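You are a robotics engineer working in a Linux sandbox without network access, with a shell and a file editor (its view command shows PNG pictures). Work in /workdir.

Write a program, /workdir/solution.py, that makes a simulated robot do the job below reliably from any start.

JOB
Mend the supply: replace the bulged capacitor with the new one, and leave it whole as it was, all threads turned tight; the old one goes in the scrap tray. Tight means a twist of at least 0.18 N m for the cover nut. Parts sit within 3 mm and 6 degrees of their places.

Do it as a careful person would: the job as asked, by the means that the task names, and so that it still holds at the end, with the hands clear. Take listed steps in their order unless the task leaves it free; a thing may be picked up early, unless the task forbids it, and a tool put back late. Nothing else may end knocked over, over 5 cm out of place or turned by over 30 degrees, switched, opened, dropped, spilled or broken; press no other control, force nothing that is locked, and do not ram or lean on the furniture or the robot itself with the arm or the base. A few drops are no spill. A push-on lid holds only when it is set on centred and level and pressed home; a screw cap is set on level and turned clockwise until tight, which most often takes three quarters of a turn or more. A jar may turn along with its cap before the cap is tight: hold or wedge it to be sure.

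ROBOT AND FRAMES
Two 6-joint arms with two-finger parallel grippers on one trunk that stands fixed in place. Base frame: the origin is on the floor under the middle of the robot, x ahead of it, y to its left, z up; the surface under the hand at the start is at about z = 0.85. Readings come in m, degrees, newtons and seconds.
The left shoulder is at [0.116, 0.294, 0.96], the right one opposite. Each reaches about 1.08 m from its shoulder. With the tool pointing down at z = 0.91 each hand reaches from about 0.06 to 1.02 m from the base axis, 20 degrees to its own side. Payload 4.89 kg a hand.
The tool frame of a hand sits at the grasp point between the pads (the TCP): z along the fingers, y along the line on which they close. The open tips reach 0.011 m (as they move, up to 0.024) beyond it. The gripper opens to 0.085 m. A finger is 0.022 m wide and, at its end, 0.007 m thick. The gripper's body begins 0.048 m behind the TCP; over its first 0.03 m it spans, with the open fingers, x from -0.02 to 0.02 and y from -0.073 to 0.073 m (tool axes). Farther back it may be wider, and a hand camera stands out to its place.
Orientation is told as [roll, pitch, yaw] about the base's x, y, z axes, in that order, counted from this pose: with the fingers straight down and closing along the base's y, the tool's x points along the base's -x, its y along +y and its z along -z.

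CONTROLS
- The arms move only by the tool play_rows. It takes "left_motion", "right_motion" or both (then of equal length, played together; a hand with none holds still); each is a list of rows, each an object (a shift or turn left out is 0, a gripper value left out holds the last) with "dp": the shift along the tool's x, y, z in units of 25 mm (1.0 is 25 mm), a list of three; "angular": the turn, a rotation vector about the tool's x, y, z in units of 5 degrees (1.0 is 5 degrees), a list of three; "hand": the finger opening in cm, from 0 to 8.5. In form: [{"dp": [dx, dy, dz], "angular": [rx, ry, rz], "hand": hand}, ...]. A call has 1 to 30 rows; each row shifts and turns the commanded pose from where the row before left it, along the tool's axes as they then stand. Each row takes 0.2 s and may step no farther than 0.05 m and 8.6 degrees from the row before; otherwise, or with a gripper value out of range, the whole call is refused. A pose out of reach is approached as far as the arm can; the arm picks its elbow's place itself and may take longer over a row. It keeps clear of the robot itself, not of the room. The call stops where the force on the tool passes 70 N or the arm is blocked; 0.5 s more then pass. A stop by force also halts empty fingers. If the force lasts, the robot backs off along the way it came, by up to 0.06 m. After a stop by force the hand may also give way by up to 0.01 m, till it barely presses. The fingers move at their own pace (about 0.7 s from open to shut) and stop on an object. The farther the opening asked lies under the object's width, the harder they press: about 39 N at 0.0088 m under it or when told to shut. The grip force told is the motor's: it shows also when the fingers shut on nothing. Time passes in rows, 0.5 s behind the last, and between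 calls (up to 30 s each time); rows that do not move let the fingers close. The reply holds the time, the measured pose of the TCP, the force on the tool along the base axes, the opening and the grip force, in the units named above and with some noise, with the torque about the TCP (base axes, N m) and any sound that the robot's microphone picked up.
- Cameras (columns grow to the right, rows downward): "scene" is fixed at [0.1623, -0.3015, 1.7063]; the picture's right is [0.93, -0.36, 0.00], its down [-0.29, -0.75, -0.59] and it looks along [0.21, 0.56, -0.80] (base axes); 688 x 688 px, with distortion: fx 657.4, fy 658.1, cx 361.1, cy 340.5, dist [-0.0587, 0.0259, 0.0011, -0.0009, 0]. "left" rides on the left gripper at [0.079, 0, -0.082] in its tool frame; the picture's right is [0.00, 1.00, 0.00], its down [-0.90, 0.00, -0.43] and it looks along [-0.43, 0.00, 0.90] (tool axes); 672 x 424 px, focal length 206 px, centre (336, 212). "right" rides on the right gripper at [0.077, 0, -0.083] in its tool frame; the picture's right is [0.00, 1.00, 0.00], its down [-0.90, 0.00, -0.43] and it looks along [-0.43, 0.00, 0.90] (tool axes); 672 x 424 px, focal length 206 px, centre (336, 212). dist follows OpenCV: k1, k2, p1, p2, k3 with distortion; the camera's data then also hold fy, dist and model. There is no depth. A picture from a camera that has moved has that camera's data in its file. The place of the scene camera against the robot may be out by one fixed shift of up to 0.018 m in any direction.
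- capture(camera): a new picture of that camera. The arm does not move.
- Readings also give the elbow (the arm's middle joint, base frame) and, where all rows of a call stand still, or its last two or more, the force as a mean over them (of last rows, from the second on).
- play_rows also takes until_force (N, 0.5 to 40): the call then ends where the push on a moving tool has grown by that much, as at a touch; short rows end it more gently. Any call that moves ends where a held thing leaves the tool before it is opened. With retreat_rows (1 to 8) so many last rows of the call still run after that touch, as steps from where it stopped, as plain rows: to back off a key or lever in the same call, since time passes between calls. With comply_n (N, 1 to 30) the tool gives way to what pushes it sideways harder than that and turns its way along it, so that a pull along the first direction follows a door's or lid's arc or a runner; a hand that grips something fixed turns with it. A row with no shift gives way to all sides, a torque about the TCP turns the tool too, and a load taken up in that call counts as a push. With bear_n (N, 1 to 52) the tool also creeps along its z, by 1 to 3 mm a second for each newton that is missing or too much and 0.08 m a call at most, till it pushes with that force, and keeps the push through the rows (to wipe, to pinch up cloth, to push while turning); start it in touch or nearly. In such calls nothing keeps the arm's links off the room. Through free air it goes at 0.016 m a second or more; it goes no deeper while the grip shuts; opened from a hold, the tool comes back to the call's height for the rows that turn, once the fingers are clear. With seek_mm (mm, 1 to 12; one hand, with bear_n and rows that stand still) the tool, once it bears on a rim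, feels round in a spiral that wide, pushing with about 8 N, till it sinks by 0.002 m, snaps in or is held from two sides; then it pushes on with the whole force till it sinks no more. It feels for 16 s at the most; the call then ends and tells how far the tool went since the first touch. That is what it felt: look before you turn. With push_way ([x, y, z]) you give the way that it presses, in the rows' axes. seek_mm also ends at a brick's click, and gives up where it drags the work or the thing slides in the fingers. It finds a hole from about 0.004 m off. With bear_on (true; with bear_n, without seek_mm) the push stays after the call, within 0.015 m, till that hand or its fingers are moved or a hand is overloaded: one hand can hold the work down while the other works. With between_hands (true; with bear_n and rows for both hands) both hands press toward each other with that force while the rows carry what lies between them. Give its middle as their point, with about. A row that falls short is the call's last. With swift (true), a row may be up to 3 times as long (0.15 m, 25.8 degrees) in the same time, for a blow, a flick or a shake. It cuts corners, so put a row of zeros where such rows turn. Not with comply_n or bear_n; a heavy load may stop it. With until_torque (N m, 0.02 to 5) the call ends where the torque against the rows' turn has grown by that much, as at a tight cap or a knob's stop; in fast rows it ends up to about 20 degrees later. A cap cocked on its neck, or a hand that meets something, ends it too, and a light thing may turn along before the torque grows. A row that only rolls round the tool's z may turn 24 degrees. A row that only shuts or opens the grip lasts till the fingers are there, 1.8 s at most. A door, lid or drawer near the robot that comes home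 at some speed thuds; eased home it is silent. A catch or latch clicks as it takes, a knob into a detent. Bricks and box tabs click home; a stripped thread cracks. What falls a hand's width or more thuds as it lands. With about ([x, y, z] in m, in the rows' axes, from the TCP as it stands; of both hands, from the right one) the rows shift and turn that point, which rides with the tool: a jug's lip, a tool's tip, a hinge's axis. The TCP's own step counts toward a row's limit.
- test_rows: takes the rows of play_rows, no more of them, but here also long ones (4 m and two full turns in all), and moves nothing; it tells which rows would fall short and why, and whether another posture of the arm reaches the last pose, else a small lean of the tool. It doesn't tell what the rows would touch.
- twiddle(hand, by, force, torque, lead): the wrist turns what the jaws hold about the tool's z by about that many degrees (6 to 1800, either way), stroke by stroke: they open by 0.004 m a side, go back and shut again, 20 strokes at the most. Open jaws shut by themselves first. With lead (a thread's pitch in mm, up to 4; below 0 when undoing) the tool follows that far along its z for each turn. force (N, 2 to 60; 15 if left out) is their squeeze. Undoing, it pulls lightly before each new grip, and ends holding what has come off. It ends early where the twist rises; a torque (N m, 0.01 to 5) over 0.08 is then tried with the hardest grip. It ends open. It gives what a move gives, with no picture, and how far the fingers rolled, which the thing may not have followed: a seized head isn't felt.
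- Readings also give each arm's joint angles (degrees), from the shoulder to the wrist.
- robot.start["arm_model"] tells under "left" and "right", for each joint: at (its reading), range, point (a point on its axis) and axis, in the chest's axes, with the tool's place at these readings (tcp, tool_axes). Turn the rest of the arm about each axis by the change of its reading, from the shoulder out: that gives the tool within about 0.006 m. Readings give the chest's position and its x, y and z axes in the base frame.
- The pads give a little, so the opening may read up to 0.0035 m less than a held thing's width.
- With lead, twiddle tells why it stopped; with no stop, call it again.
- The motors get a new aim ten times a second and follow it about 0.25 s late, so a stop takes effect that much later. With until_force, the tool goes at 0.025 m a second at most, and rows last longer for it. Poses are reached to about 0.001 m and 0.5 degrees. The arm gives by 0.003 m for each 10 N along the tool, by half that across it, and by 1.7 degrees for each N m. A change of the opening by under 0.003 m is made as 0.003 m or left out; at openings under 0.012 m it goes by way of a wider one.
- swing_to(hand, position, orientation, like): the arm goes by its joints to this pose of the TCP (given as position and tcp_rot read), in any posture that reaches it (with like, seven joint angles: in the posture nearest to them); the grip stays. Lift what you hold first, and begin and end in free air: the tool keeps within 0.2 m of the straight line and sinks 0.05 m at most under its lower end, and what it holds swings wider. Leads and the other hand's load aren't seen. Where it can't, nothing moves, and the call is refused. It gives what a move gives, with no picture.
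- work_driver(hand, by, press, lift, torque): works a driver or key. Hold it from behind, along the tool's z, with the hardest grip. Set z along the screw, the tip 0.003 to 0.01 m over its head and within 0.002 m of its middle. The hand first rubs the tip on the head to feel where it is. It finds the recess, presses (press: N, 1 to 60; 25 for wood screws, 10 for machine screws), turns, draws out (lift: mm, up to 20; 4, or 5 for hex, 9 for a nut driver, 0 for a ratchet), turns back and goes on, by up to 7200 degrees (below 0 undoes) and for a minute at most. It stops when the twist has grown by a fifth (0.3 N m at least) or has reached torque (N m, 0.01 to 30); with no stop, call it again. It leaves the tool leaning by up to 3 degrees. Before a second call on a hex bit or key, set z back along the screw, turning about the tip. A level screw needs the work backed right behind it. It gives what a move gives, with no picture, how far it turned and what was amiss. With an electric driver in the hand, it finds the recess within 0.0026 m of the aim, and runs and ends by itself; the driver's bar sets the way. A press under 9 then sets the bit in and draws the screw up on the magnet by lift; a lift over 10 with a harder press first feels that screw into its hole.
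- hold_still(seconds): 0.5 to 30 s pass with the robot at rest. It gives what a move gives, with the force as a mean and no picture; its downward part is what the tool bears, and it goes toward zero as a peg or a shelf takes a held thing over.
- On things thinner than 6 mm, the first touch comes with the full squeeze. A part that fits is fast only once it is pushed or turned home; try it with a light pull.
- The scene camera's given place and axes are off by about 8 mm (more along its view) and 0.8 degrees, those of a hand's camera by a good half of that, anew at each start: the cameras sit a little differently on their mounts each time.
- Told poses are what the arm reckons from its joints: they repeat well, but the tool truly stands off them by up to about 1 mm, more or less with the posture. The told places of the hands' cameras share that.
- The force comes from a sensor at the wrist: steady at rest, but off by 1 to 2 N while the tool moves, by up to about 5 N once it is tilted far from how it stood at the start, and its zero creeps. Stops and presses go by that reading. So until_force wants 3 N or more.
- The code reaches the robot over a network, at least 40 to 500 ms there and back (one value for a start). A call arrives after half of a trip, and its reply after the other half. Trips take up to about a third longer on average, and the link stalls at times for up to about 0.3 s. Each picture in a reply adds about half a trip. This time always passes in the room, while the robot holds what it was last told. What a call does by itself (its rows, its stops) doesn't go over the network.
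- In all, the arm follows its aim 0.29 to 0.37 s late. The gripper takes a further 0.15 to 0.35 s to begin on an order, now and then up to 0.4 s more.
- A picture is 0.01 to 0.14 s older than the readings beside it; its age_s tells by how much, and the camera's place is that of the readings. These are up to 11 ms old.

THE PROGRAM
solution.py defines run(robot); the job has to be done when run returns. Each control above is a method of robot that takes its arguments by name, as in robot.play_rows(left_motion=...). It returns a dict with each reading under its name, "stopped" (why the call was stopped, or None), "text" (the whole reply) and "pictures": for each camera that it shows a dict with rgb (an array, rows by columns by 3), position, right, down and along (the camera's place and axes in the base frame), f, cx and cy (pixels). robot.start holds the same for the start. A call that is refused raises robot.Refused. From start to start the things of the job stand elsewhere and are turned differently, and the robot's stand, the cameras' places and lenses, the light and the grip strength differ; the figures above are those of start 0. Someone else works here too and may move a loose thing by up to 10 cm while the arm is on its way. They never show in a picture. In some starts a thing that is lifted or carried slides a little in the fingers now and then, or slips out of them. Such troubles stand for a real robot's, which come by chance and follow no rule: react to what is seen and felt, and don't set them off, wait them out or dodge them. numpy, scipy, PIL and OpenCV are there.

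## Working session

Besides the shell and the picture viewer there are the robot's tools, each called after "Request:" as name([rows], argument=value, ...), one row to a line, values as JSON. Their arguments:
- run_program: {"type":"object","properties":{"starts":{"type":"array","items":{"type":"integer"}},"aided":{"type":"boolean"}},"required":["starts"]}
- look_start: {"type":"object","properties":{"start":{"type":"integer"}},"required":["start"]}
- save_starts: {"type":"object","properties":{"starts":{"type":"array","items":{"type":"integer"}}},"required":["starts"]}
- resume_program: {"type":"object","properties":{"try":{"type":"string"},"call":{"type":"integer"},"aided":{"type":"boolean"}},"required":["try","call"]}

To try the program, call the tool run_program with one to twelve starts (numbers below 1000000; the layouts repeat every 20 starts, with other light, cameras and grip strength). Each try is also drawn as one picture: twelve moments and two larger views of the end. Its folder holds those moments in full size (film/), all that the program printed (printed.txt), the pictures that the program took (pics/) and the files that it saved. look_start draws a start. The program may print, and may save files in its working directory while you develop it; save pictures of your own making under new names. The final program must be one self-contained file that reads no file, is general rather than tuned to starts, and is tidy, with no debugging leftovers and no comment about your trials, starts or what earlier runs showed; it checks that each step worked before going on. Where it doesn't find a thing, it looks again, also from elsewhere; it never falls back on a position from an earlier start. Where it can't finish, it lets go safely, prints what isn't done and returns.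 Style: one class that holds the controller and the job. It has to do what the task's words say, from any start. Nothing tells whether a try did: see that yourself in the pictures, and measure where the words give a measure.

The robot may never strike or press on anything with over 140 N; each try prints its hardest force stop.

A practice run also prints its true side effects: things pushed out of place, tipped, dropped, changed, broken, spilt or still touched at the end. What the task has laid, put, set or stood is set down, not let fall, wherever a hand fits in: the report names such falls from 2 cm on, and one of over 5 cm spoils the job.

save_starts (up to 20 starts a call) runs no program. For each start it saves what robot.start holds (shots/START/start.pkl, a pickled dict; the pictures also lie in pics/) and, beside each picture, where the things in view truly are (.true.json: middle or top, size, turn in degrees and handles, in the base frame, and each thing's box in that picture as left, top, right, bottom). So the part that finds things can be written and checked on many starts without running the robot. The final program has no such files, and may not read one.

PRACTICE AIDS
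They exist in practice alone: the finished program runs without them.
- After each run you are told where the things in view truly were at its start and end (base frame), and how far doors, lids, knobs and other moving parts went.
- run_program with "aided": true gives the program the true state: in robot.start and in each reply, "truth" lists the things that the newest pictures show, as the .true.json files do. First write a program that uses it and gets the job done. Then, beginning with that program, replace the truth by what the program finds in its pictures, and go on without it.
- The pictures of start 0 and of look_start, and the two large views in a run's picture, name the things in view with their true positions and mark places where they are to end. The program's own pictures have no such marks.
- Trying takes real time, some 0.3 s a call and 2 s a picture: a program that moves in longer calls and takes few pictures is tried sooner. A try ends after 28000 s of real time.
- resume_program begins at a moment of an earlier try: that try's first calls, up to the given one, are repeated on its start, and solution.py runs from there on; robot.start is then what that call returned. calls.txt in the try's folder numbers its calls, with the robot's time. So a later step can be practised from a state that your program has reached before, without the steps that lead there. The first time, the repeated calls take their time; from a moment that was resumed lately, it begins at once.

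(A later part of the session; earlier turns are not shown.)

```bash
cd /workdir/dev; cat p3_vision.py
```

```text
    # Seeing

    @staticmethod
    def told_pose(picture):
        pose = frame(picture["position"])
        axes = np.array([picture["right"], picture["down"], picture["along"]], float).T
        pose[:3, :3] = Rotation.from_matrix(axes).as_matrix()
        return pose

    def make_view(self, hand, picture):
        rgb = np.ascontiguousarray(picture["rgb"][..., :3], dtype=np.uint8)
        red, green, blue = rgb.astype(np.float32).transpose(2, 0, 1)
        told = self.told_pose(picture)
        return SimpleNamespace(
            hand=hand, rgb=rgb, told=told, pose=told @ self.mount[hand], tool=told @ np.linalg.inv(self.camera[hand]),
            f=picture["f"], centre=np.array([picture["cx"], picture["cy"]]) - 0.5,
            red=red, grey=(red + green + blue) / 3, blue=blue - green, yellow=(red + green) / 2 - blue)

    def look(self, hand):
        return self.make_view(hand, self.robot.capture(camera=hand)["pictures"][hand])

    def look_down_on(self, hand, point, distance=0.2, yaw=0.0):
        """Take a picture with the camera straight above a point, or as near to that as the arm reaches."""
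        goal = tool_pose((0, 0, 0), yaw)
        goal[:3, 3] = point + distance * UP - apply(goal, self.camera[hand][:3, 3])
        goal[2, 3] = max(goal[2, 3], self.table + CLEAR)
        wrist = goal[:3, 3] + HAND * UP - self.shoulder(hand)
        goal[:2, 3] -= wrist[:2] * max(1 - np.sqrt(ARM ** 2 - wrist[2] ** 2) / np.linalg.norm(wrist[:2]), 0)
        self.travel(hand, goal, None if self.held[hand] else 0.085)
        return self.look(hand)

    def search(self, hand, near, see, distance=0.28):
        """Look near a point and then all over the table, until see finds something."""
        lookouts = [(self.at(hand, x, y, -COVER_HEIGHT), 0.36) for x, y in LOOKOUTS]
        lookouts.sort(key=lambda lookout: np.linalg.norm(lookout[0] - near))
        for lookout in [(near, distance)] + lookouts:
            found = see(self.look_down_on(hand, *lookout))
            if found is not None:
                return found
        return None

    @staticmethod
    def plan(view, origin, half, pitch):
        """A view as a map of the plane of a frame: its colours, what of it is seen, its points."""
        points = apply(origin, grid(half, pitch))
        u, v = project(view, points).astype(np.float32).transpose(2, 0, 1)
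        rows, columns = view.grey.shape
        seen = (u >= 0) & (u <= columns - 1) & (v >= 0) & (v <= view.centre[1] + 0.12 * view.f)
        return cv2.remap(view.rgb, u, v, cv2.INTER_LINEAR).astype(np.float32), seen, points

    @staticmethod
    def patches(view, hues, saturation, least):
        """The convex outlines of the patches of one colour."""
        hsv = cv2.cvtColor(view.rgb, cv2.COLOR_RGB2HSV)
        mask = cv2.inRange(hsv, (hues[0], saturation, 45), (hues[1], 255, 255))
        mask = cv2.morphologyEx(mask, cv2.MORPH_CLOSE, np.ones((3, 3), np.uint8))
        contours, _ = cv2.findContours(mask, cv2.RETR_EXTERNAL, cv2.CHAIN_APPROX_NONE)
        return [cv2.convexHull(c)[:, 0].astype(float) for c in contours if cv2.contourArea(c) >= least]

    @staticmethod
    def box(points):
        """The smallest box round points on a level: middle, length, width, bearing of its length."""
        corners = cv2.boxPoints(cv2.minAreaRect((points[:, :2] * 1000).astype(np.float32))) / 1000.0
        short, long = sorted((corners[1] - corners[0], corners[2] - corners[1]), key=np.linalg.norm)
        middle = np.append(corners.mean(0), points[0, 2])
        return middle, np.linalg.norm(long), np.linalg.norm(short), bearing(long)

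    def see_label(self, view, height, slimmest=5.8):
        """The cover's label at about this height: its level frame and its corners in the picture, or None."""
        for hull in sorted(self.patches(view, (18, 36), 110, 80), key=len, reverse=True):
            _, length, width, _ = self.box(on_plane(view, hull, height))
            if not (0.7 < length / LABEL[1] < 1.35 and 3.6 < length / width < 1.12 * slimmest) or len(hull) < 4:
                continue
            corners = cv2.approxPolyN(hull.astype(np.float32)[:, None], 4).ravel()
            corners, (hits,) = fit_outlines(
                [(view.yellow, lambda x: x.reshape(4, 2))], corners, np.full(8, 20.0), (3, 2, 2))
            corners = corners.reshape(4, 2)
            points = on_plane(view, corners, height)
            middle, length, width, along = self.box(points)
            if hits < 0.85 or not 4.0 < length / width < slimmest:
                continue
            # The upper line of the lettering is the longer one.
            ends = [[0.205 * width, y * length, 0] for y in np.r_[-0.44:-0.305:0.01, 0.31:0.445:0.01]]
            pose = min((frame(middle, (along + turn) * UP) for turn in (90, -90)),
                       key=lambda option: sample(view.grey, project(view, apply(option, ends))).mean())
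            x, y, _ = apply(np.linalg.inv(pose), points).T
            order = np.lexsort((-x * np.sign(y), np.sign(y)))
            return SimpleNamespace(pose=pose, corners=corners[order])
        return None

    @staticmethod
    def fit_label(sights, guess, spread):
        """The label's pose, as near to a guess as its corners in some views allow."""
        def moved(x):
            return guess @ frame(x[:3] * spread[:3], x[3:] * spread[3:])

        def misses(x):
            corners = apply(moved(x), rectangle(LABEL))
            return np.r_[np.ravel([project(view, corners) - pixels for view, pixels in marks]) / 0.2, x]

        spread = np.array(spread, float)
        marks = [(view, np.roll(label.corners, 2 * (label.pose[:3, 1] @ guess[:3, 1] < 0), axis=0))
                 for view, label in sights]
        fit = least_squares(misses, np.zeros(6))
        if np.abs(fit.fun[:-6]).max() * 0.2 > 4:
            raise RuntimeError("the cover is no longer where it was")
        return moved(fit.x)

    @staticmethod
    def fit_part(view, shapes, guess, spread, reaches=(4, 3, 2, 2)):
        """The pose of a part, given as pairs of an image and points in its frame, and how well it fits."""
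        def moved(x):
            return guess @ frame(x[:3], x[3:])

        parts = [(image, lambda x, points=points: project(view, apply(moved(x), points)))
                 for image, points in shapes]
        x, hits = fit_outlines(parts, np.zeros(6), spread, reaches)
        return moved(x), hits

    @staticmethod
    def centre_on(view, image, guess, inner, outer, reach):
        """Shift a frame in its plane to where the image is brightest on inner and darkest on outer points."""
        shifts = grid(reach, 0.0007).reshape(-1, 1, 3)
        inside, outside = (sample(image, project(view, apply(guess, shifts + points))) for points in (inner, outer))
        score = np.percentile(inside, 25, axis=1) - np.percentile(outside, 75, axis=1)
        return guess @ frame(shifts[score.argmax(), 0]), float(score.max())

    def fit_nut(self, view, guess):
        """The frame of a nut's top face near a guess, or None."""
        body = np.r_[cylinder(NUT_RADIUS - 0.0003, -0.009, -0.001), circle(0.006, -NUT_HEIGHT)]
        pose, (hits,) = self.fit_part(view, [(-np.minimum(view.grey, 130), body)], guess, IN_PLANE)
        return pose if hits > 0.6 and self.is_nut(view, pose) else None

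    @staticmethod
    def is_nut(view, top):
        """Whether this frame lies on a dark disc with a lighter ground round it."""
        inside, outside = (sample(view.grey, project(view, apply(top, points)))
                           for points in (circle(0.009), circle(0.02, -NUT_HEIGHT)))
        return np.percentile(inside, 75) < 0.6 * np.percentile(outside, 70)

    def see_bore(self, view, guess):
        """The frame of a nut's top face by its bore, seen from close by, or None."""
        dark = -np.minimum(view.grey, 70)
        face = np.r_[circle(0.0045, count=16), circle(0.007, count=16)]
        guess, contrast = self.centre_on(view, dark, guess, circle(0.0012, count=8), face, 0.008)
        pose, (hits,) = self.fit_part(view, [(dark, circle(NUT_BORE))], guess, IN_PLANE, (2, 2))
        return pose if contrast > 3 and hits > 0.6 else None

    def fit_new(self, view, guess, spread, reach):
        """The frame of the new capacitor's top, with x toward its stripe, near a guess, or None."""
        blue = np.clip(view.blue / (view.grey + 20) * 100, -5, 40)
        metal = np.r_[circle(0.004, count=12), circle(0.007, count=24)]
        guess, contrast = self.centre_on(view, -blue, guess, metal, circle(0.0108, count=36), reach)
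        sleeve = cylinder(CAN_RADIUS - 0.0002, 0.0005 - CAN_LENGTH, -0.001)
        shapes = [(view.red, circle(DISC_RADIUS)), (view.blue - 0.4 * view.red, sleeve)]
        pose, hits = self.fit_part(view, shapes, guess, spread, (3, 2, 2))
        if contrast < 2 or hits[0] < 0.5:
            return None
        rim = sample(view.blue, project(view, apply(pose, circle(0.0105, 0, 360))))
        window = np.convolve(np.tile(rim, 3), np.hanning(61), "same")[360:720]
        pose = pose @ frame(turn=float(window.argmin()) * UP)
        return pose @ frame(turn=(self.vent_angle(view, pose) - VENT_ANGLE + 45) % 90 * UP - 45 * UP)

    @staticmethod
    def vent_angle(view, top):
        """The angle of the cross that is stamped into a capacitor's top."""
        ring = np.mean([sample(view.grey, project(view, apply(top, circle(radius, 0, 180))))
                        for radius in np.linspace(0.003, 0.0068, 6)], axis=0)
        ring /= np.convolve(np.tile(ring, 3), np.ones(45) / 45, "same")[180:360]
        dark = -ring.reshape(4, 45).mean(0)
        lines = np.maximum(dark - np.percentile(dark, 65), 0)
        return np.angle(lines @ np.exp(2j * np.pi * np.arange(45) / 45), deg=True) / 4

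    def boxes(self):
        """What stands on the board now."""
        boxes = list(FIXTURES)
        boxes += [(-0.014, 0.014, y - 0.014, y + 0.014, COVER_HEIGHT + CAN_TOP) for y in SOCKETS
                  if y != self.socket or self.fitted & {"old capacitor", "new capacitor"}]
        return boxes + [(-NUT_RADIUS, NUT_RADIUS, y - NUT_RADIUS, y + NUT_RADIUS, COVER_HEIGHT + NUT_HEIGHT)
                        for name, y in STUDS.items() if name in self.fitted]

    def likeness(self, view, name):
        """For each pixel, from 0 to 1, how much it looks like a loose round thing."""
        colours = view.rgb.astype(np.float32)
        if name == "new capacitor":
            like = ((colours[..., 2] - colours[..., :2].max(2)) / (view.grey + 20) - 0.15) / 0.15
        else:
            green = np.maximum(colours[..., 1] - colours[..., ::2].max(2), 0)
            like = (0.55 - (colours.max(2) + 2 * green) / np.percentile(colours.max(2), 75)) / 0.15
        like = cv2.morphologyEx(np.clip(like, 0, 1).astype(np.float32), cv2.MORPH_CLOSE, disc(SHAPES[name].marks))
        supply = self.supply[view.hand]
        hidden = silhouette(like.shape, [
            project(view, apply(supply, list(product(box[:2], box[2:4], np.subtract((BOARD[4], box[4]), COVER_HEIGHT)))))
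            for box in (FIXTURES if name == "new capacitor" else self.boxes())])
        if "cover" in self.fitted:
            lid = rectangle(COVER - (0, 0.05, 0))
            hidden &= 1 - silhouette(like.shape, [project(view, apply(supply, lid))])
        return like * (1 - hidden)

    def spots(self, view, name):
        """The pixels where a loose round thing may lie, the likeliest first."""
        near = self.places[name]
        _, seen, points = self.plan(view, frame(np.append(near[:2], self.table + 0.012)), 0.35, 0.001)
        like = sample(self.likeness(view, name), project(view, points)) * seen
        like -= cv2.morphologyEx(like, cv2.MORPH_OPEN, disc(43))
        score = standing_out(like, disc(25), 13, 4)
        peaks = (score >= cv2.dilate(score, np.ones((41, 41), np.uint8))) & (score > 0.25) & (points[..., 0] > self.edge)
        others = [(place, 0.022) for other, place in self.places.items()
                  if other != name and other in STUDS and other not in self.fitted]
        if name in STUDS and "tray" in self.places:
            others.append((self.places["tray"], TRAY[0] / 2))
        found = [(np.linalg.norm((point - near)[:2]) - 0.3 * worth, point) for point, worth in zip(points[peaks], score[peaks])
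                 if all(np.linalg.norm((point - place)[:2]) > room for place, room in others)]
        return [project(view, point) for _, point in sorted(found, key=lambda spot: spot[0])]

    def resting_pose(self, first, pixel, views, name):
        """Of all the ways in which a thing can rest on the ray of a pixel, the one that best suits the views."""
        shape, images = SHAPES[name], [self.likeness(view, name) for view in views]
        bodies = [cylinder(*body) for body in shape.bodies]
        shifts, half = grid(0.018, 0.001).reshape(-1, 3), 70
        images = [np.pad(image, half) for image in images]
        options = []
        for level, tilt in product((0.0, BOARD[4], 0.023, COVER_HEIGHT), shape.tilts):
            for way in range(0, 360 if tilt % 180 else 1, 15):
                pose = frame(turn=way * UP) @ frame(turn=(0, tilt, 0))
                pose[:3, 3] = on_plane(first, pixel, self.table + level - apply(pose, np.vstack(bodies))[:, 2].min())
                score = np.zeros(len(shifts))
                for view, image in zip(views, images):
                    middle = np.clip(project(view, pose[:3, 3]), 0, np.array(view.grey.shape[::-1]) - 1)
                    u, v = middle.astype(int)
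                    mask = silhouette((71, 71), [project(view, apply(pose, body)) - project(view, pose[:3, 3]) + 35
                                                 for body in bodies])
                    response = standing_out(image[v:v + 2 * half, u:u + 2 * half], mask, 3, 2)
                    score += sample(response, project(view, pose[:3, 3] + shifts) - (u - half, v - half)) / len(views)
                pose[:3, 3] += shifts[score.argmax()]
                x, y, _ = apply(np.linalg.inv(self.supply[first.hand]), pose[:3, 3])
                inside = min(x - BOARD[0], BOARD[1] - x, y - BOARD[2], BOARD[3] - y)
                if not (level == 0 and inside > 0 or level == BOARD[4] and inside < -0.008):
                    options.append(SimpleNamespace(pose=pose, level=level, tilt=tilt, score=float(score.max()),
                                                   amiss=level > 0 or tilt != shape.wanted))
        return max(options, key=lambda option: option.score - 0.04 * option.amiss)

    def locate(self, hand, name):
        """Find a loose nut or capacitor, however it lies. The z of its pose is its axis."""
        tried = []

        def see(first):
            for pixel in self.spots(first, name)[:3]:
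                point = on_plane(first, pixel, self.table + 0.012)
                if all(np.linalg.norm(point - other) > 0.015 for other in tried):
                    tried.append(point)
                    views = [self.look_down_on(hand, point + (x, y, 0))
                             for x, y in ((0, 0.12), (-0.09, 0), (0, -0.12), (0.04, 0))]
                    thing = self.resting_pose(first, pixel, views, name)
                    self.note("rests", name, thing.score, thing.level, thing.tilt, thing.pose[:3, 3] * 1000, bearing(thing.pose[:3, 2]))
                    if thing.score > SHAPES[name].contrast[thing.amiss]:
                        thing.view = views[-1]
                        return thing
            return None

        thing = self.search(hand, self.places[name], see)
        if thing is None:
            raise RuntimeError(f"the {name} is not to be seen")
        self.places[name] = np.append(thing.pose[:2, 3], self.table)
        return thing

    def see_tray(self, view):
        """The scrap tray, or None: the frame of its floor, with x along it, and whether something lies in it."""
        for hull in sorted(self.patches(view, (5, 19), 150, 300), key=len, reverse=True):
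            middle, length, width, along = self.box(on_plane(view, hull, self.table + TRAY[2]))
            if 0.85 < length / TRAY[0] < 1.25 and 0.85 < width / TRAY[1] < 1.3:
                pose = frame(np.append(middle[:2], self.table + 0.004), along * UP)
                inside = apply(raised(pose, CAN_RADIUS), grid(TRAY[:2] / 2 - 0.008, 0.001))
                orange = sample(view.yellow / (view.grey + 20), project(view, inside))
                self.note("tray", np.sum(orange < 0.4 * np.median(orange)))
                return SimpleNamespace(pose=pose, filled=np.sum(orange < 0.4 * np.median(orange)) > 100)
        return None

    def bare_table(self, view, origin, half, pitch, darkest):
        """A map of where nothing stands on the table, and its points."""
        colours, seen, points = self.plan(view, origin, half, pitch)
        colours = cv2.medianBlur(colours, 3)
        light = colours.mean(2)
        table = np.median(colours[seen & (light >= np.percentile(light[seen], 55))], axis=0)
        tint = np.abs(colours / (light[..., None] + 1) - table / (table.mean() + 1)).max(2)
        return seen & (light > darkest * table.mean()) & (tint < 0.12), light / table.mean(), points

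    def gaps(self, view, origin, radius):
        """The room for a finger on each side of a round thing, along and against the y of its frame."""
        bare, _, points = self.bare_table(view, origin, (0.013, 0.045), 0.001, 0.42)
        beyond = on_plane(view, project(view, points), self.table)[..., 0] < self.edge + 0.004
        taken = (np.flatnonzero((~bare & ~beyond).sum(0) >= 2) - 45) / 1000
        return np.array([min(np.abs(taken[taken * sign >= radius + 0.0025]), default=0.045) - radius
                         for sign in (1, -1)])

    def choose_place(self, hand, name):
        """Find a place with bare table round it on a hand's side of the supply. Also notes the table's
        front edge and the bulky things that stand behind."""
        supply, side, pitch = self.supply[hand], SIDE[hand], 0.002
        half, wish = (0.05, 0.05), (0.11, -0.41) if hand == "right" else (0.03, 0.16)
        if name == "cover":
            half, wish = (0.07, 0.125), (0.0, -0.25)
        view = self.look_down_on(hand, self.at(hand, -0.02, 0.27 * side, -COVER_HEIGHT), 0.36)
        bare, light, points = self.bare_table(
            view, supply @ frame((0.02, 0.3 * side, -COVER_HEIGHT)), (0.22, 0.42), pitch, 0.6)
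        steps = cv2.morphologyEx(cv2.medianBlur(light, 5), cv2.MORPH_GRADIENT, np.ones((3, 3), np.uint8))
        _, names, sizes, _ = cv2.connectedComponentsWithStats((bare & (steps < 0.12)).astype(np.uint8), connectivity=4)
        free = (names == 1 + sizes[1:, cv2.CC_STAT_AREA].argmax()).astype(np.uint8)
        self.edge = np.percentile(points[free > 0][:, 0], 0.5) - 0.004
        free = cv2.morphologyEx(free, cv2.MORPH_CLOSE, np.ones((5, 5), np.uint8))
        local = apply(np.linalg.inv(supply), points)
        bulky = cv2.morphologyEx(1 - free, cv2.MORPH_OPEN, disc(41)) * (local[..., 0] > BOARD[1] + 0.04)
        self.bulky[hand] = points[::2, ::2][bulky[::2, ::2] > 0] + 0.09 * UP
        roomy = cv2.distanceTransform(1 - bulky, cv2.DIST_L2, 5) * pitch > KNUCKLE
        fits = roomy & (cv2.erode(free, np.ones([int(2 * size / pitch) | 1 for size in half], np.uint8), borderValue=0) > 0)
        if not fits.any():
            raise RuntimeError("there is no free place on the table")
        return points[fits][np.linalg.norm((local[fits][:, :2] - wish) * (2, 1), axis=1).argmin()]
```

```bash
cd /workdir/dev; sed -n 1,340p p4_job.py
```

```text
    # Finding the supply

    def at(self, hand, x, y, z):
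        """A point of the supply's frame, as this arm reckons it."""
        return apply(self.supply[hand], (x, y, z))

    def easy_yaw(self, hand, position, yaw):
        """Of the two yaws that close the fingers on the same line, the one that suits the wrist."""
        return min((yaw, yaw + 180), key=lambda option: abs(self.wrist(hand, position, option)))

    def within_range(self, hand, position, yaw):
        """The nearest yaw that the wrist can take."""
        return self.heading(hand, position) + np.clip(self.wrist(hand, position, yaw), -172, 172)

    def find_supply(self):
        height = self.table + COVER_HEIGHT
        views = [self.make_view(hand, self.robot.start["pictures"][hand]) for hand in ("right", "left")]
        label = self.see_label(views[0], height) or self.see_label(views[1], height)
        self.rest("left")
        for x, y in [(0.35, 0.0), (0.5, 0.0), (0.35, -0.25), (0.5, -0.25), (0.35, 0.2), (0.5, 0.2), (0.65, 0.0)]:
            if label is None:
                label = self.see_label(self.look_down_on("right", np.array([x, y, self.table]), 0.38), height)
        if label is None:
            raise RuntimeError("the supply is not to be seen")
        self.rest("right")
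        self.calibrate("left", label.pose[:3, 3])
        self.rest("left")
        self.calibrate("right", label.pose[:3, 3])
        self.table = self.supply["right"][2, 3] - COVER_HEIGHT

    def calibrate(self, hand, middle):
        """See the label from all round; that gives both its place and how the camera sits on the hand."""
        side, sights = SIDE[hand], []
        stations = [((0.05, 0.10, 0.16), 0, 0), ((0.06, 0.0, 0.07), 0, 0), ((0.04, -0.03, 0.08), 0, -30),
                    ((0.04, 0.03, 0.10), 0, 25), ((0.0, 0.05, 0.08), 90, 0), ((0.0, -0.05, 0.08), -90, 0),
                    ((-0.05, 0.0, 0.09), -170, 0)]
        self.mount[hand] = np.eye(4)
        for offset, yaw, lean in stations:
            self.move(hand, tool_pose(middle + np.multiply(offset, (1, side, 1)), yaw * side, (lean * side, 0, 0)))
            view = self.look(hand)
            label = self.see_label(view, middle[2])
            if label:
                sights.append((view, label))
        if len(sights) < 5:
            raise RuntimeError("the label on the cover is not seen well")
        guess = sights[0][1].pose

        def misses(x):
            corners = apply(guess @ frame(x[6:9], x[9] * UP), rectangle(LABEL))
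            for view, _ in sights:
                view.pose = view.told @ frame(x[:3], x[3:6])
            return np.concatenate([(project(view, corners) - label.corners).ravel() for view, label in sights])

        scale = [0.001] * 3 + [0.5] * 3 + [0.001] * 3 + [0.5]
        fit = least_squares(misses, np.zeros(10), x_scale=scale, loss="soft_l1", f_scale=0.4)
        if np.median(np.abs(fit.fun)) > 0.5:
            raise RuntimeError("the views of the label do not agree")
        self.mount[hand] = frame(fit.x[:3], fit.x[3:6])
        self.supply[hand] = guess @ frame(fit.x[6:9], fit.x[9] * UP)

    # Taking up and setting down

    def crowding(self, hand, grip, opening):
        """How much of the things round about lies in the room that the gripper needs at a pose, as a length."""
        boxes = self.boxes() + [LID] * ("cover" in self.fitted)
        tops = np.vstack([grid(((x1 - x0) / 2, (y1 - y0) / 2), 0.004).reshape(-1, 3)
                          + ((x0 + x1) / 2, (y0 + y1) / 2, height - COVER_HEIGHT) for x0, x1, y0, y1, height in boxes])
        volume = 0.0
        for points, weight in ((apply(self.supply[hand], tops), 3), (self.bulky[hand], 1)):
            x, y, z = apply(np.linalg.inv(grip), points).T
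            back = TIP - z
            wide = np.interp(back, (0, 0.02, 0.045, 0.075), np.append(opening / 2 + np.array([0.009, 0.013, 0.034]), 0.074))
            thick = np.interp(back, (0, 0.045, 0.075), (0.013, 0.022, 0.042))
            volume += weight * 0.004 ** 2 * np.min([back, wide - np.abs(y), thick - np.abs(x)], axis=0).clip(0).sum()
        apart = np.array([np.linalg.norm((grip - other)[:3] * (0.05, 0.05, 0.05, 1)) for other in self.blocked])
        return np.cbrt(volume) + 0.02 * np.exp(-(apart / 0.015) ** 2).sum()

    def hindrance(self, view, grip, middle, radius):
        """What speaks against a grip on a round thing: too little room for the fingers or for the gripper."""
        gaps = self.gaps(view, frame(middle, yaw_and_lean(grip)[0] * UP), radius)
        return self.crowding(view.hand, grip, 2 * radius + 0.014) - min(*gaps, 0.02)

    def set_down(self, hand, goal, leeway=0.016):
        """Carry what a hand holds to a pose, and let go once it rests there."""
        self.travel(hand, raised(goal, 0.035), height=CARRY)
        if self.lower(hand, goal, beyond=0.01) > leeway:
            raise RuntimeError(f"something is in the way of the {self.held[hand].name}")
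        self.release(hand)
        self.rise(hand, CLEAR)

    def park(self, hand):
        """Set what a hand holds down on a free place."""
        held, side = self.held[hand], SIDE[hand]
        spot, held.spot, leeway = held.spot, None, 0.016
        if spot is None:
            spot, leeway = self.choose_place(hand, held.name), 0.04
        yaw = bearing(side * self.supply[hand][:3, 1])
        if not held.lean and abs(wrap(yaw - yaw_and_lean(self.aim[hand])[0])) > 90:
            yaw += 180
        lean = -side * held.lean * self.supply[hand][:3, 0]
        self.set_down(hand, tool_pose(spot + held.height * UP, yaw, lean), leeway)

    def pick_loose(self, hand, name, thing, spot, leans=(0, 30, 60)):
        """Take up a round thing however it lies, so that it can be set down more as it should lie."""
        shape, axis = SHAPES[name], thing.pose[:3, 2]
        radius, low, high = shape.bodies[0]
        middle = apply(thing.pose, (low + high) / 2 * UP)
        outline = apply(thing.pose, np.vstack([cylinder(*body) for body in shape.bodies]))
        yaws = (bearing(axis), bearing(-axis)) if thing.tilt % 180 else range(0, 360, 30)
        options = []
        for yaw, pitch in product(yaws, (0, 20, -20)):
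            room = middle[2] - outline[:, 2].min() - 0.0015 - PAD * np.sin(np.radians(abs(pitch)))
            grip = (tool_pose(middle, self.within_range(hand, middle, yaw))
                    @ frame(turn=(0, pitch, 0)) @ frame((min(room, 0.004) - TIP) * UP))
            hindrance = self.hindrance(thing.view, grip, middle, radius) + 0.00002 * abs(pitch)
            for lean in leans:
                down = tool_pose((0, 0, 0), -90, (lean, 0, 0)) @ np.linalg.inv(grip)
                amiss = abs(np.degrees(np.arccos(np.clip(down[2, :3] @ axis, -1, 1))) - shape.wanted)
                cost = hindrance + 0.00003 * lean + 0.0002 * amiss
                options.append((cost, grip, -apply(down, outline)[:, 2].min(), lean))
        _, grip, height, lean = min(options, key=lambda option: option[0])
        self.note("loose", name, yaw_and_lean(grip), height, lean)
        self.travel(hand, grip @ frame(-0.05 * UP), opening=2 * radius + 0.016, height=thing.level + CLEAR)
        self.reach(hand, grip, name, short=0.004)
        self.grasp(hand, name, 2 * radius, height, spot, lean)
        self.move(hand, raised(self.aim[hand], 0.02), step=0.004)
        self.rise(hand, thing.level + 0.06)

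    def put_right(self, name):
        """Find a loose round thing, and see to it that it lies on the table as it should."""
        hand = "right"
        for _ in range(4):
            thing = self.locate(hand, name)
            if not thing.amiss:
                return thing
            self.pick_loose(hand, name, thing, self.choose_place(hand, name))
            self.park(hand)
        raise RuntimeError(f"the {name} does not lie as it should")

    # The nuts

    def nut_grip(self, bottom, wrist):
        """The pose that takes a nut standing on this point."""
        return tool_pose(bottom + NUT_GRIP * UP, self.heading("right", bottom) + wrist)

    def nut_bottom(self, name):
        """Where the underside of a nut is while it is on its thread."""
        return self.at("right", 0, STUDS[name], np.clip(self.turns[name] * NUT_PITCH, 0, NUT_START))

    def twist(self, name, angle, rate=24.0, **limits):
        """Turn a nut clockwise by an angle. True if that was stopped."""
        hand, count = "right", max(int(np.ceil(abs(angle) / rate)), 1)
        before = self.state[hand + "_joint angles"][-1]
        stopped = self.play(hand, [{"angular": [0, 0, angle / count / 5]}] * count, **limits)
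        self.turns[name] -= np.sign(angle) * abs(self.state[hand + "_joint angles"][-1] - before) / 360
        return stopped

    def regrip(self, name, wrist):
        """Open round a nut, wind the wrist back and take the nut again."""
        hand, bottom = "right", self.nut_bottom(name)
        held, self.held[hand] = self.held[hand], None
        now = self.wrist(hand, bottom, yaw_and_lean(self.aim[hand])[0])
        count = max(int(np.ceil(abs(now - wrist) / 24)), 1)
        self.play(hand, [{"hand": 3.6}] + self.rows_to(hand, self.nut_grip(bottom, now), 0.003)
                  + [{"angular": [0, 0, (now - wrist) / count / 5]}] * count)
        self.correct(hand)
        if np.linalg.norm((self.aim[hand] - self.nut_grip(bottom, wrist))[:3, 3]) > 0.0006:
            self.press(hand, self.nut_grip(bottom, wrist))
        self.grasp(hand, name, held.width, held.height, held.spot)

    def grip_on_stud(self, name, wrist, spot=None):
        """Take hold of the nut on a stud. False if there is none."""
        hand, bottom = "right", self.nut_bottom(name)
        grip = self.nut_grip(bottom, wrist)
        self.travel(hand, raised(grip, 0.035), opening=0.04)
        if not self.is_nut(self.look(hand), frame(bottom + NUT_HEIGHT * UP)):
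            self.fitted.discard(name)
            return False
        self.reach(hand, grip, name)
        self.grasp(hand, name, 2 * NUT_RADIUS, NUT_GRIP, spot)
        return True

    def unscrew(self, name):
        """Undo a nut stroke by stroke until it follows a light pull."""
        hand = "right"
        for _ in range(16):
            self.twist(name, -2 * STROKE)
            if self.turns[name] > 5.5:
                before = self.tool(hand)[2, 3]
                self.feel(hand, raised(self.aim[hand], 0.005), 6, step=0.0015)
                if self.tool(hand)[2, 3] > before + 0.0018:
                    self.turns[name] = NUT_START / NUT_PITCH
                    self.fitted.discard(name)
                    self.move(hand, raised(self.aim[hand], 0.01), step=0.002)
                    return
            self.regrip(name, -STROKE)
        raise RuntimeError(f"the {name} does not come off")

    def take_off_nut(self, name):
        hand = "right"
        self.places.setdefault(name, self.at(hand, 0, STUDS[name], -COVER_HEIGHT))
        if self.grip_on_stud(name, -STROKE, self.choose_place(hand, name)):
            self.unscrew(name)
            self.park(hand)
        else:
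            self.put_right(name)

    def fetch_nut(self, name):
        """Take a nut up from the table, centred in the fingers."""
        hand = "right"
        self.put_right(name)
        view = self.look_down_on(hand, self.places[name])
        top = self.fit_nut(view, frame(self.places[name] + NUT_HEIGHT * UP))
        if top is None:
            raise RuntimeError(f"the {name} is no longer where it was")
        middle = top[:3, 3] - NUT_HEIGHT / 2 * UP
        grip = min((tool_pose(middle + (NUT_GRIP - NUT_HEIGHT / 2) * UP, yaw) for yaw in (0, 30, -30, 60, -60, 90)),
                   key=lambda option: self.hindrance(view, option, middle, NUT_RADIUS))
        self.move(hand, raised(grip, 0.035), opening=0.04)
        for _ in range(4):
            self.reach(hand, grip, name)
            top = self.see_bore(self.look(hand), top)
            if top is None:
                break
            self.note("nut offset", (top - self.tool(hand))[:2, 3] * 1000)
            if np.linalg.norm((top - self.tool(hand))[:2, 3]) < 0.001:
                self.grasp(hand, name, 2 * NUT_RADIUS, NUT_GRIP)
                return
            grip[:2, 3] = top[:2, 3]
            self.move(hand, raised(grip, 0.006))
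        raise RuntimeError(f"the {name} is no longer where it was")

    def is_pinned(self, hand):
        """Whether what a hand holds is kept from going sideways, as on a stud."""
        start = raised(self.aim[hand], 0.001)
        self.press(hand, start)
        pinned = all(self.feel(hand, start @ frame((0, side, 0)), step=0.0007) for side in (0.0045, -0.0045))
        self.press(hand, start)
        return pinned

    def set_on_stud(self, name):
        hand = "right"
        goal = self.nut_grip(self.at(hand, 0, STUDS[name], NUT_START), STROKE)
        self.travel(hand, raised(goal, 0.025), height=CARRY)
        for shift in spiral(0.002):
            option = goal @ frame(shift)
            self.move(hand, raised(option, self.aim[hand][2, 3] - goal[2, 3] - 0.002))
            high = self.lower(hand, option)
            self.note("nut high", high, shift)
            if high < 0.0018 or self.is_pinned(hand):
                self.lower(hand, option)
                self.press(hand, raised(self.aim[hand], -0.0008))
                self.turns[name] = NUT_START / NUT_PITCH
                return
            self.move(hand, raised(self.aim[hand], 0.005))
        raise RuntimeError(f"the {name} does not go onto its stud")

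    def tighten(self, name):
        """Run a nut down until it is seated, and then turn it slowly from a fresh grip until it is tight."""
        seated = False
        for _ in range(24):
            if seated and self.twist(name, 60, rate=3, until_torque=TIGHT):
                self.note("tight", self.turns[name], self.state["right_moment"][2])
                return
            seated = not seated and self.twist(name, 2 * STROKE, until_torque=0.12)
            self.regrip(name, STROKE)
        raise RuntimeError(f"the {name} does not get tight")

    def put_on_nut(self, name):
        hand = "right"
        if not self.grip_on_stud(name, STROKE):
            self.fetch_nut(name)
            self.set_on_stud(name)
        self.tighten(name)
        if self.turns[name] > 2:
            self.regrip(name, -STROKE)
            self.unscrew(name)
            raise RuntimeError(f"the {name} jams on its thread")
        self.release(hand)
        self.fitted.add(name)
        self.rise(hand, CLEAR)

    # The cover

    def cover_in_view(self, view, guess):
        """The cover's pose near a guess, seen from close by."""
        view = SimpleNamespace(**{**vars(view), "pose": np.linalg.inv(guess) @ view.pose})
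        label = self.see_label(view, 0.0)
        if label is None:
            raise RuntimeError("the cover is not where it should be")
        return guess @ self.fit_label([(view, label)], np.eye(4), [0.003, 0.003, 0.003, 3, 0.3, 2])

    def locate_cover(self):
        """The pose of the loose cover, however it is tilted."""
        hand, height = "right", self.table + 0.045
        label = self.search(hand, self.places["cover"], lambda view: self.see_label(view, height, 16))
        if label is None:
            raise RuntimeError("the cover is not to be seen")
        self.places["cover"] = np.append(label.pose[:2, 3], self.table)
        views = [self.look_down_on(hand, label.pose[:3, 3] + (x, y, 0), 0.18)
                 for x, y in ((0, 0.08), (-0.07, 0), (0, -0.08), (0.03, 0))]
        sights = [(view, seen) for view in views for seen in [self.see_label(view, height, 16)] if seen]
        if len(sights) < 2:
            raise RuntimeError("the cover is no longer where it was")
        pose = self.fit_label(sights, sights[-1][1].pose, [0.05, 0.05, 0.05, 30, 30, 30])
        self.note("cover at", len(sights), show6(pose))
        return pose

    def lift_cover(self, pose, spot=None):
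        """Lift the cover, if possible by its middle and the same way round each time. Gives its pose in the tool's frame."""
        hand = "right"
        if self.cover_yaw is None:
            self.cover_yaw = self.easy_yaw(hand, pose[:3, 3], bearing(pose[:3, 1])) - bearing(pose[:3, 0])
        # The fingers lean with a cover that lies rolled over, but only so far; it is then wider between them.
        roll = np.degrees(np.arctan2(pose[2, 0], pose[2, 2]))
        skew = roll - np.clip(roll, -30, 30)
        core = pose @ frame(-COVER[2] / 2 * UP, (0, skew, 0))
        grips = [core @ tool_pose((COVER[2] / 2 + 0.001) * UP, self.cover_yaw + turn) @ frame((shift, 0, 0))
                 for turn, shift in ((0, 0), (0, -0.035), (180, -0.035))]
        grip = min(grips, key=lambda option: round(self.crowding(hand, option, 0.064), 2))
        self.travel(hand, grip @ frame(-0.035 * UP), opening=0.064)
        self.reach(hand, grip, "cover", short=0.01)
        seen = self.cover_in_view(self.look(hand), pose)
        if np.linalg.norm(apply(seen - pose, rectangle(LABEL)), axis=1).max() > 0.007:
            raise RuntimeError("the cover is no longer where it was")
        in_hand = np.linalg.inv(self.tool(hand)) @ seen
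        self.grasp(hand, "cover", COVER[0] + min(0.0004 * abs(skew), 0.003), COVER[2] + in_hand[2, 3], spot)
        if "cover" in self.fitted:
            self.fitted.remove("cover")
            self.cover_home = seen
        self.move(hand, self.aim[hand] @ frame(-0.02 * UP), step=0.005)
        return in_hand

    def lay_cover_flat(self):
        """Find the loose cover, and see to it that it lies flat on the table. Gives its pose."""
        hand = "right"
        for _ in range(3):
            pose = self.locate_cover()
            if pose[2, 2] > np.cos(np.radians(4)) and pose[2, 3] < self.table + COVER[2] + 0.004:
                return frame(pose[:3, 3], bearing(pose[:3, 0]) * UP)
```

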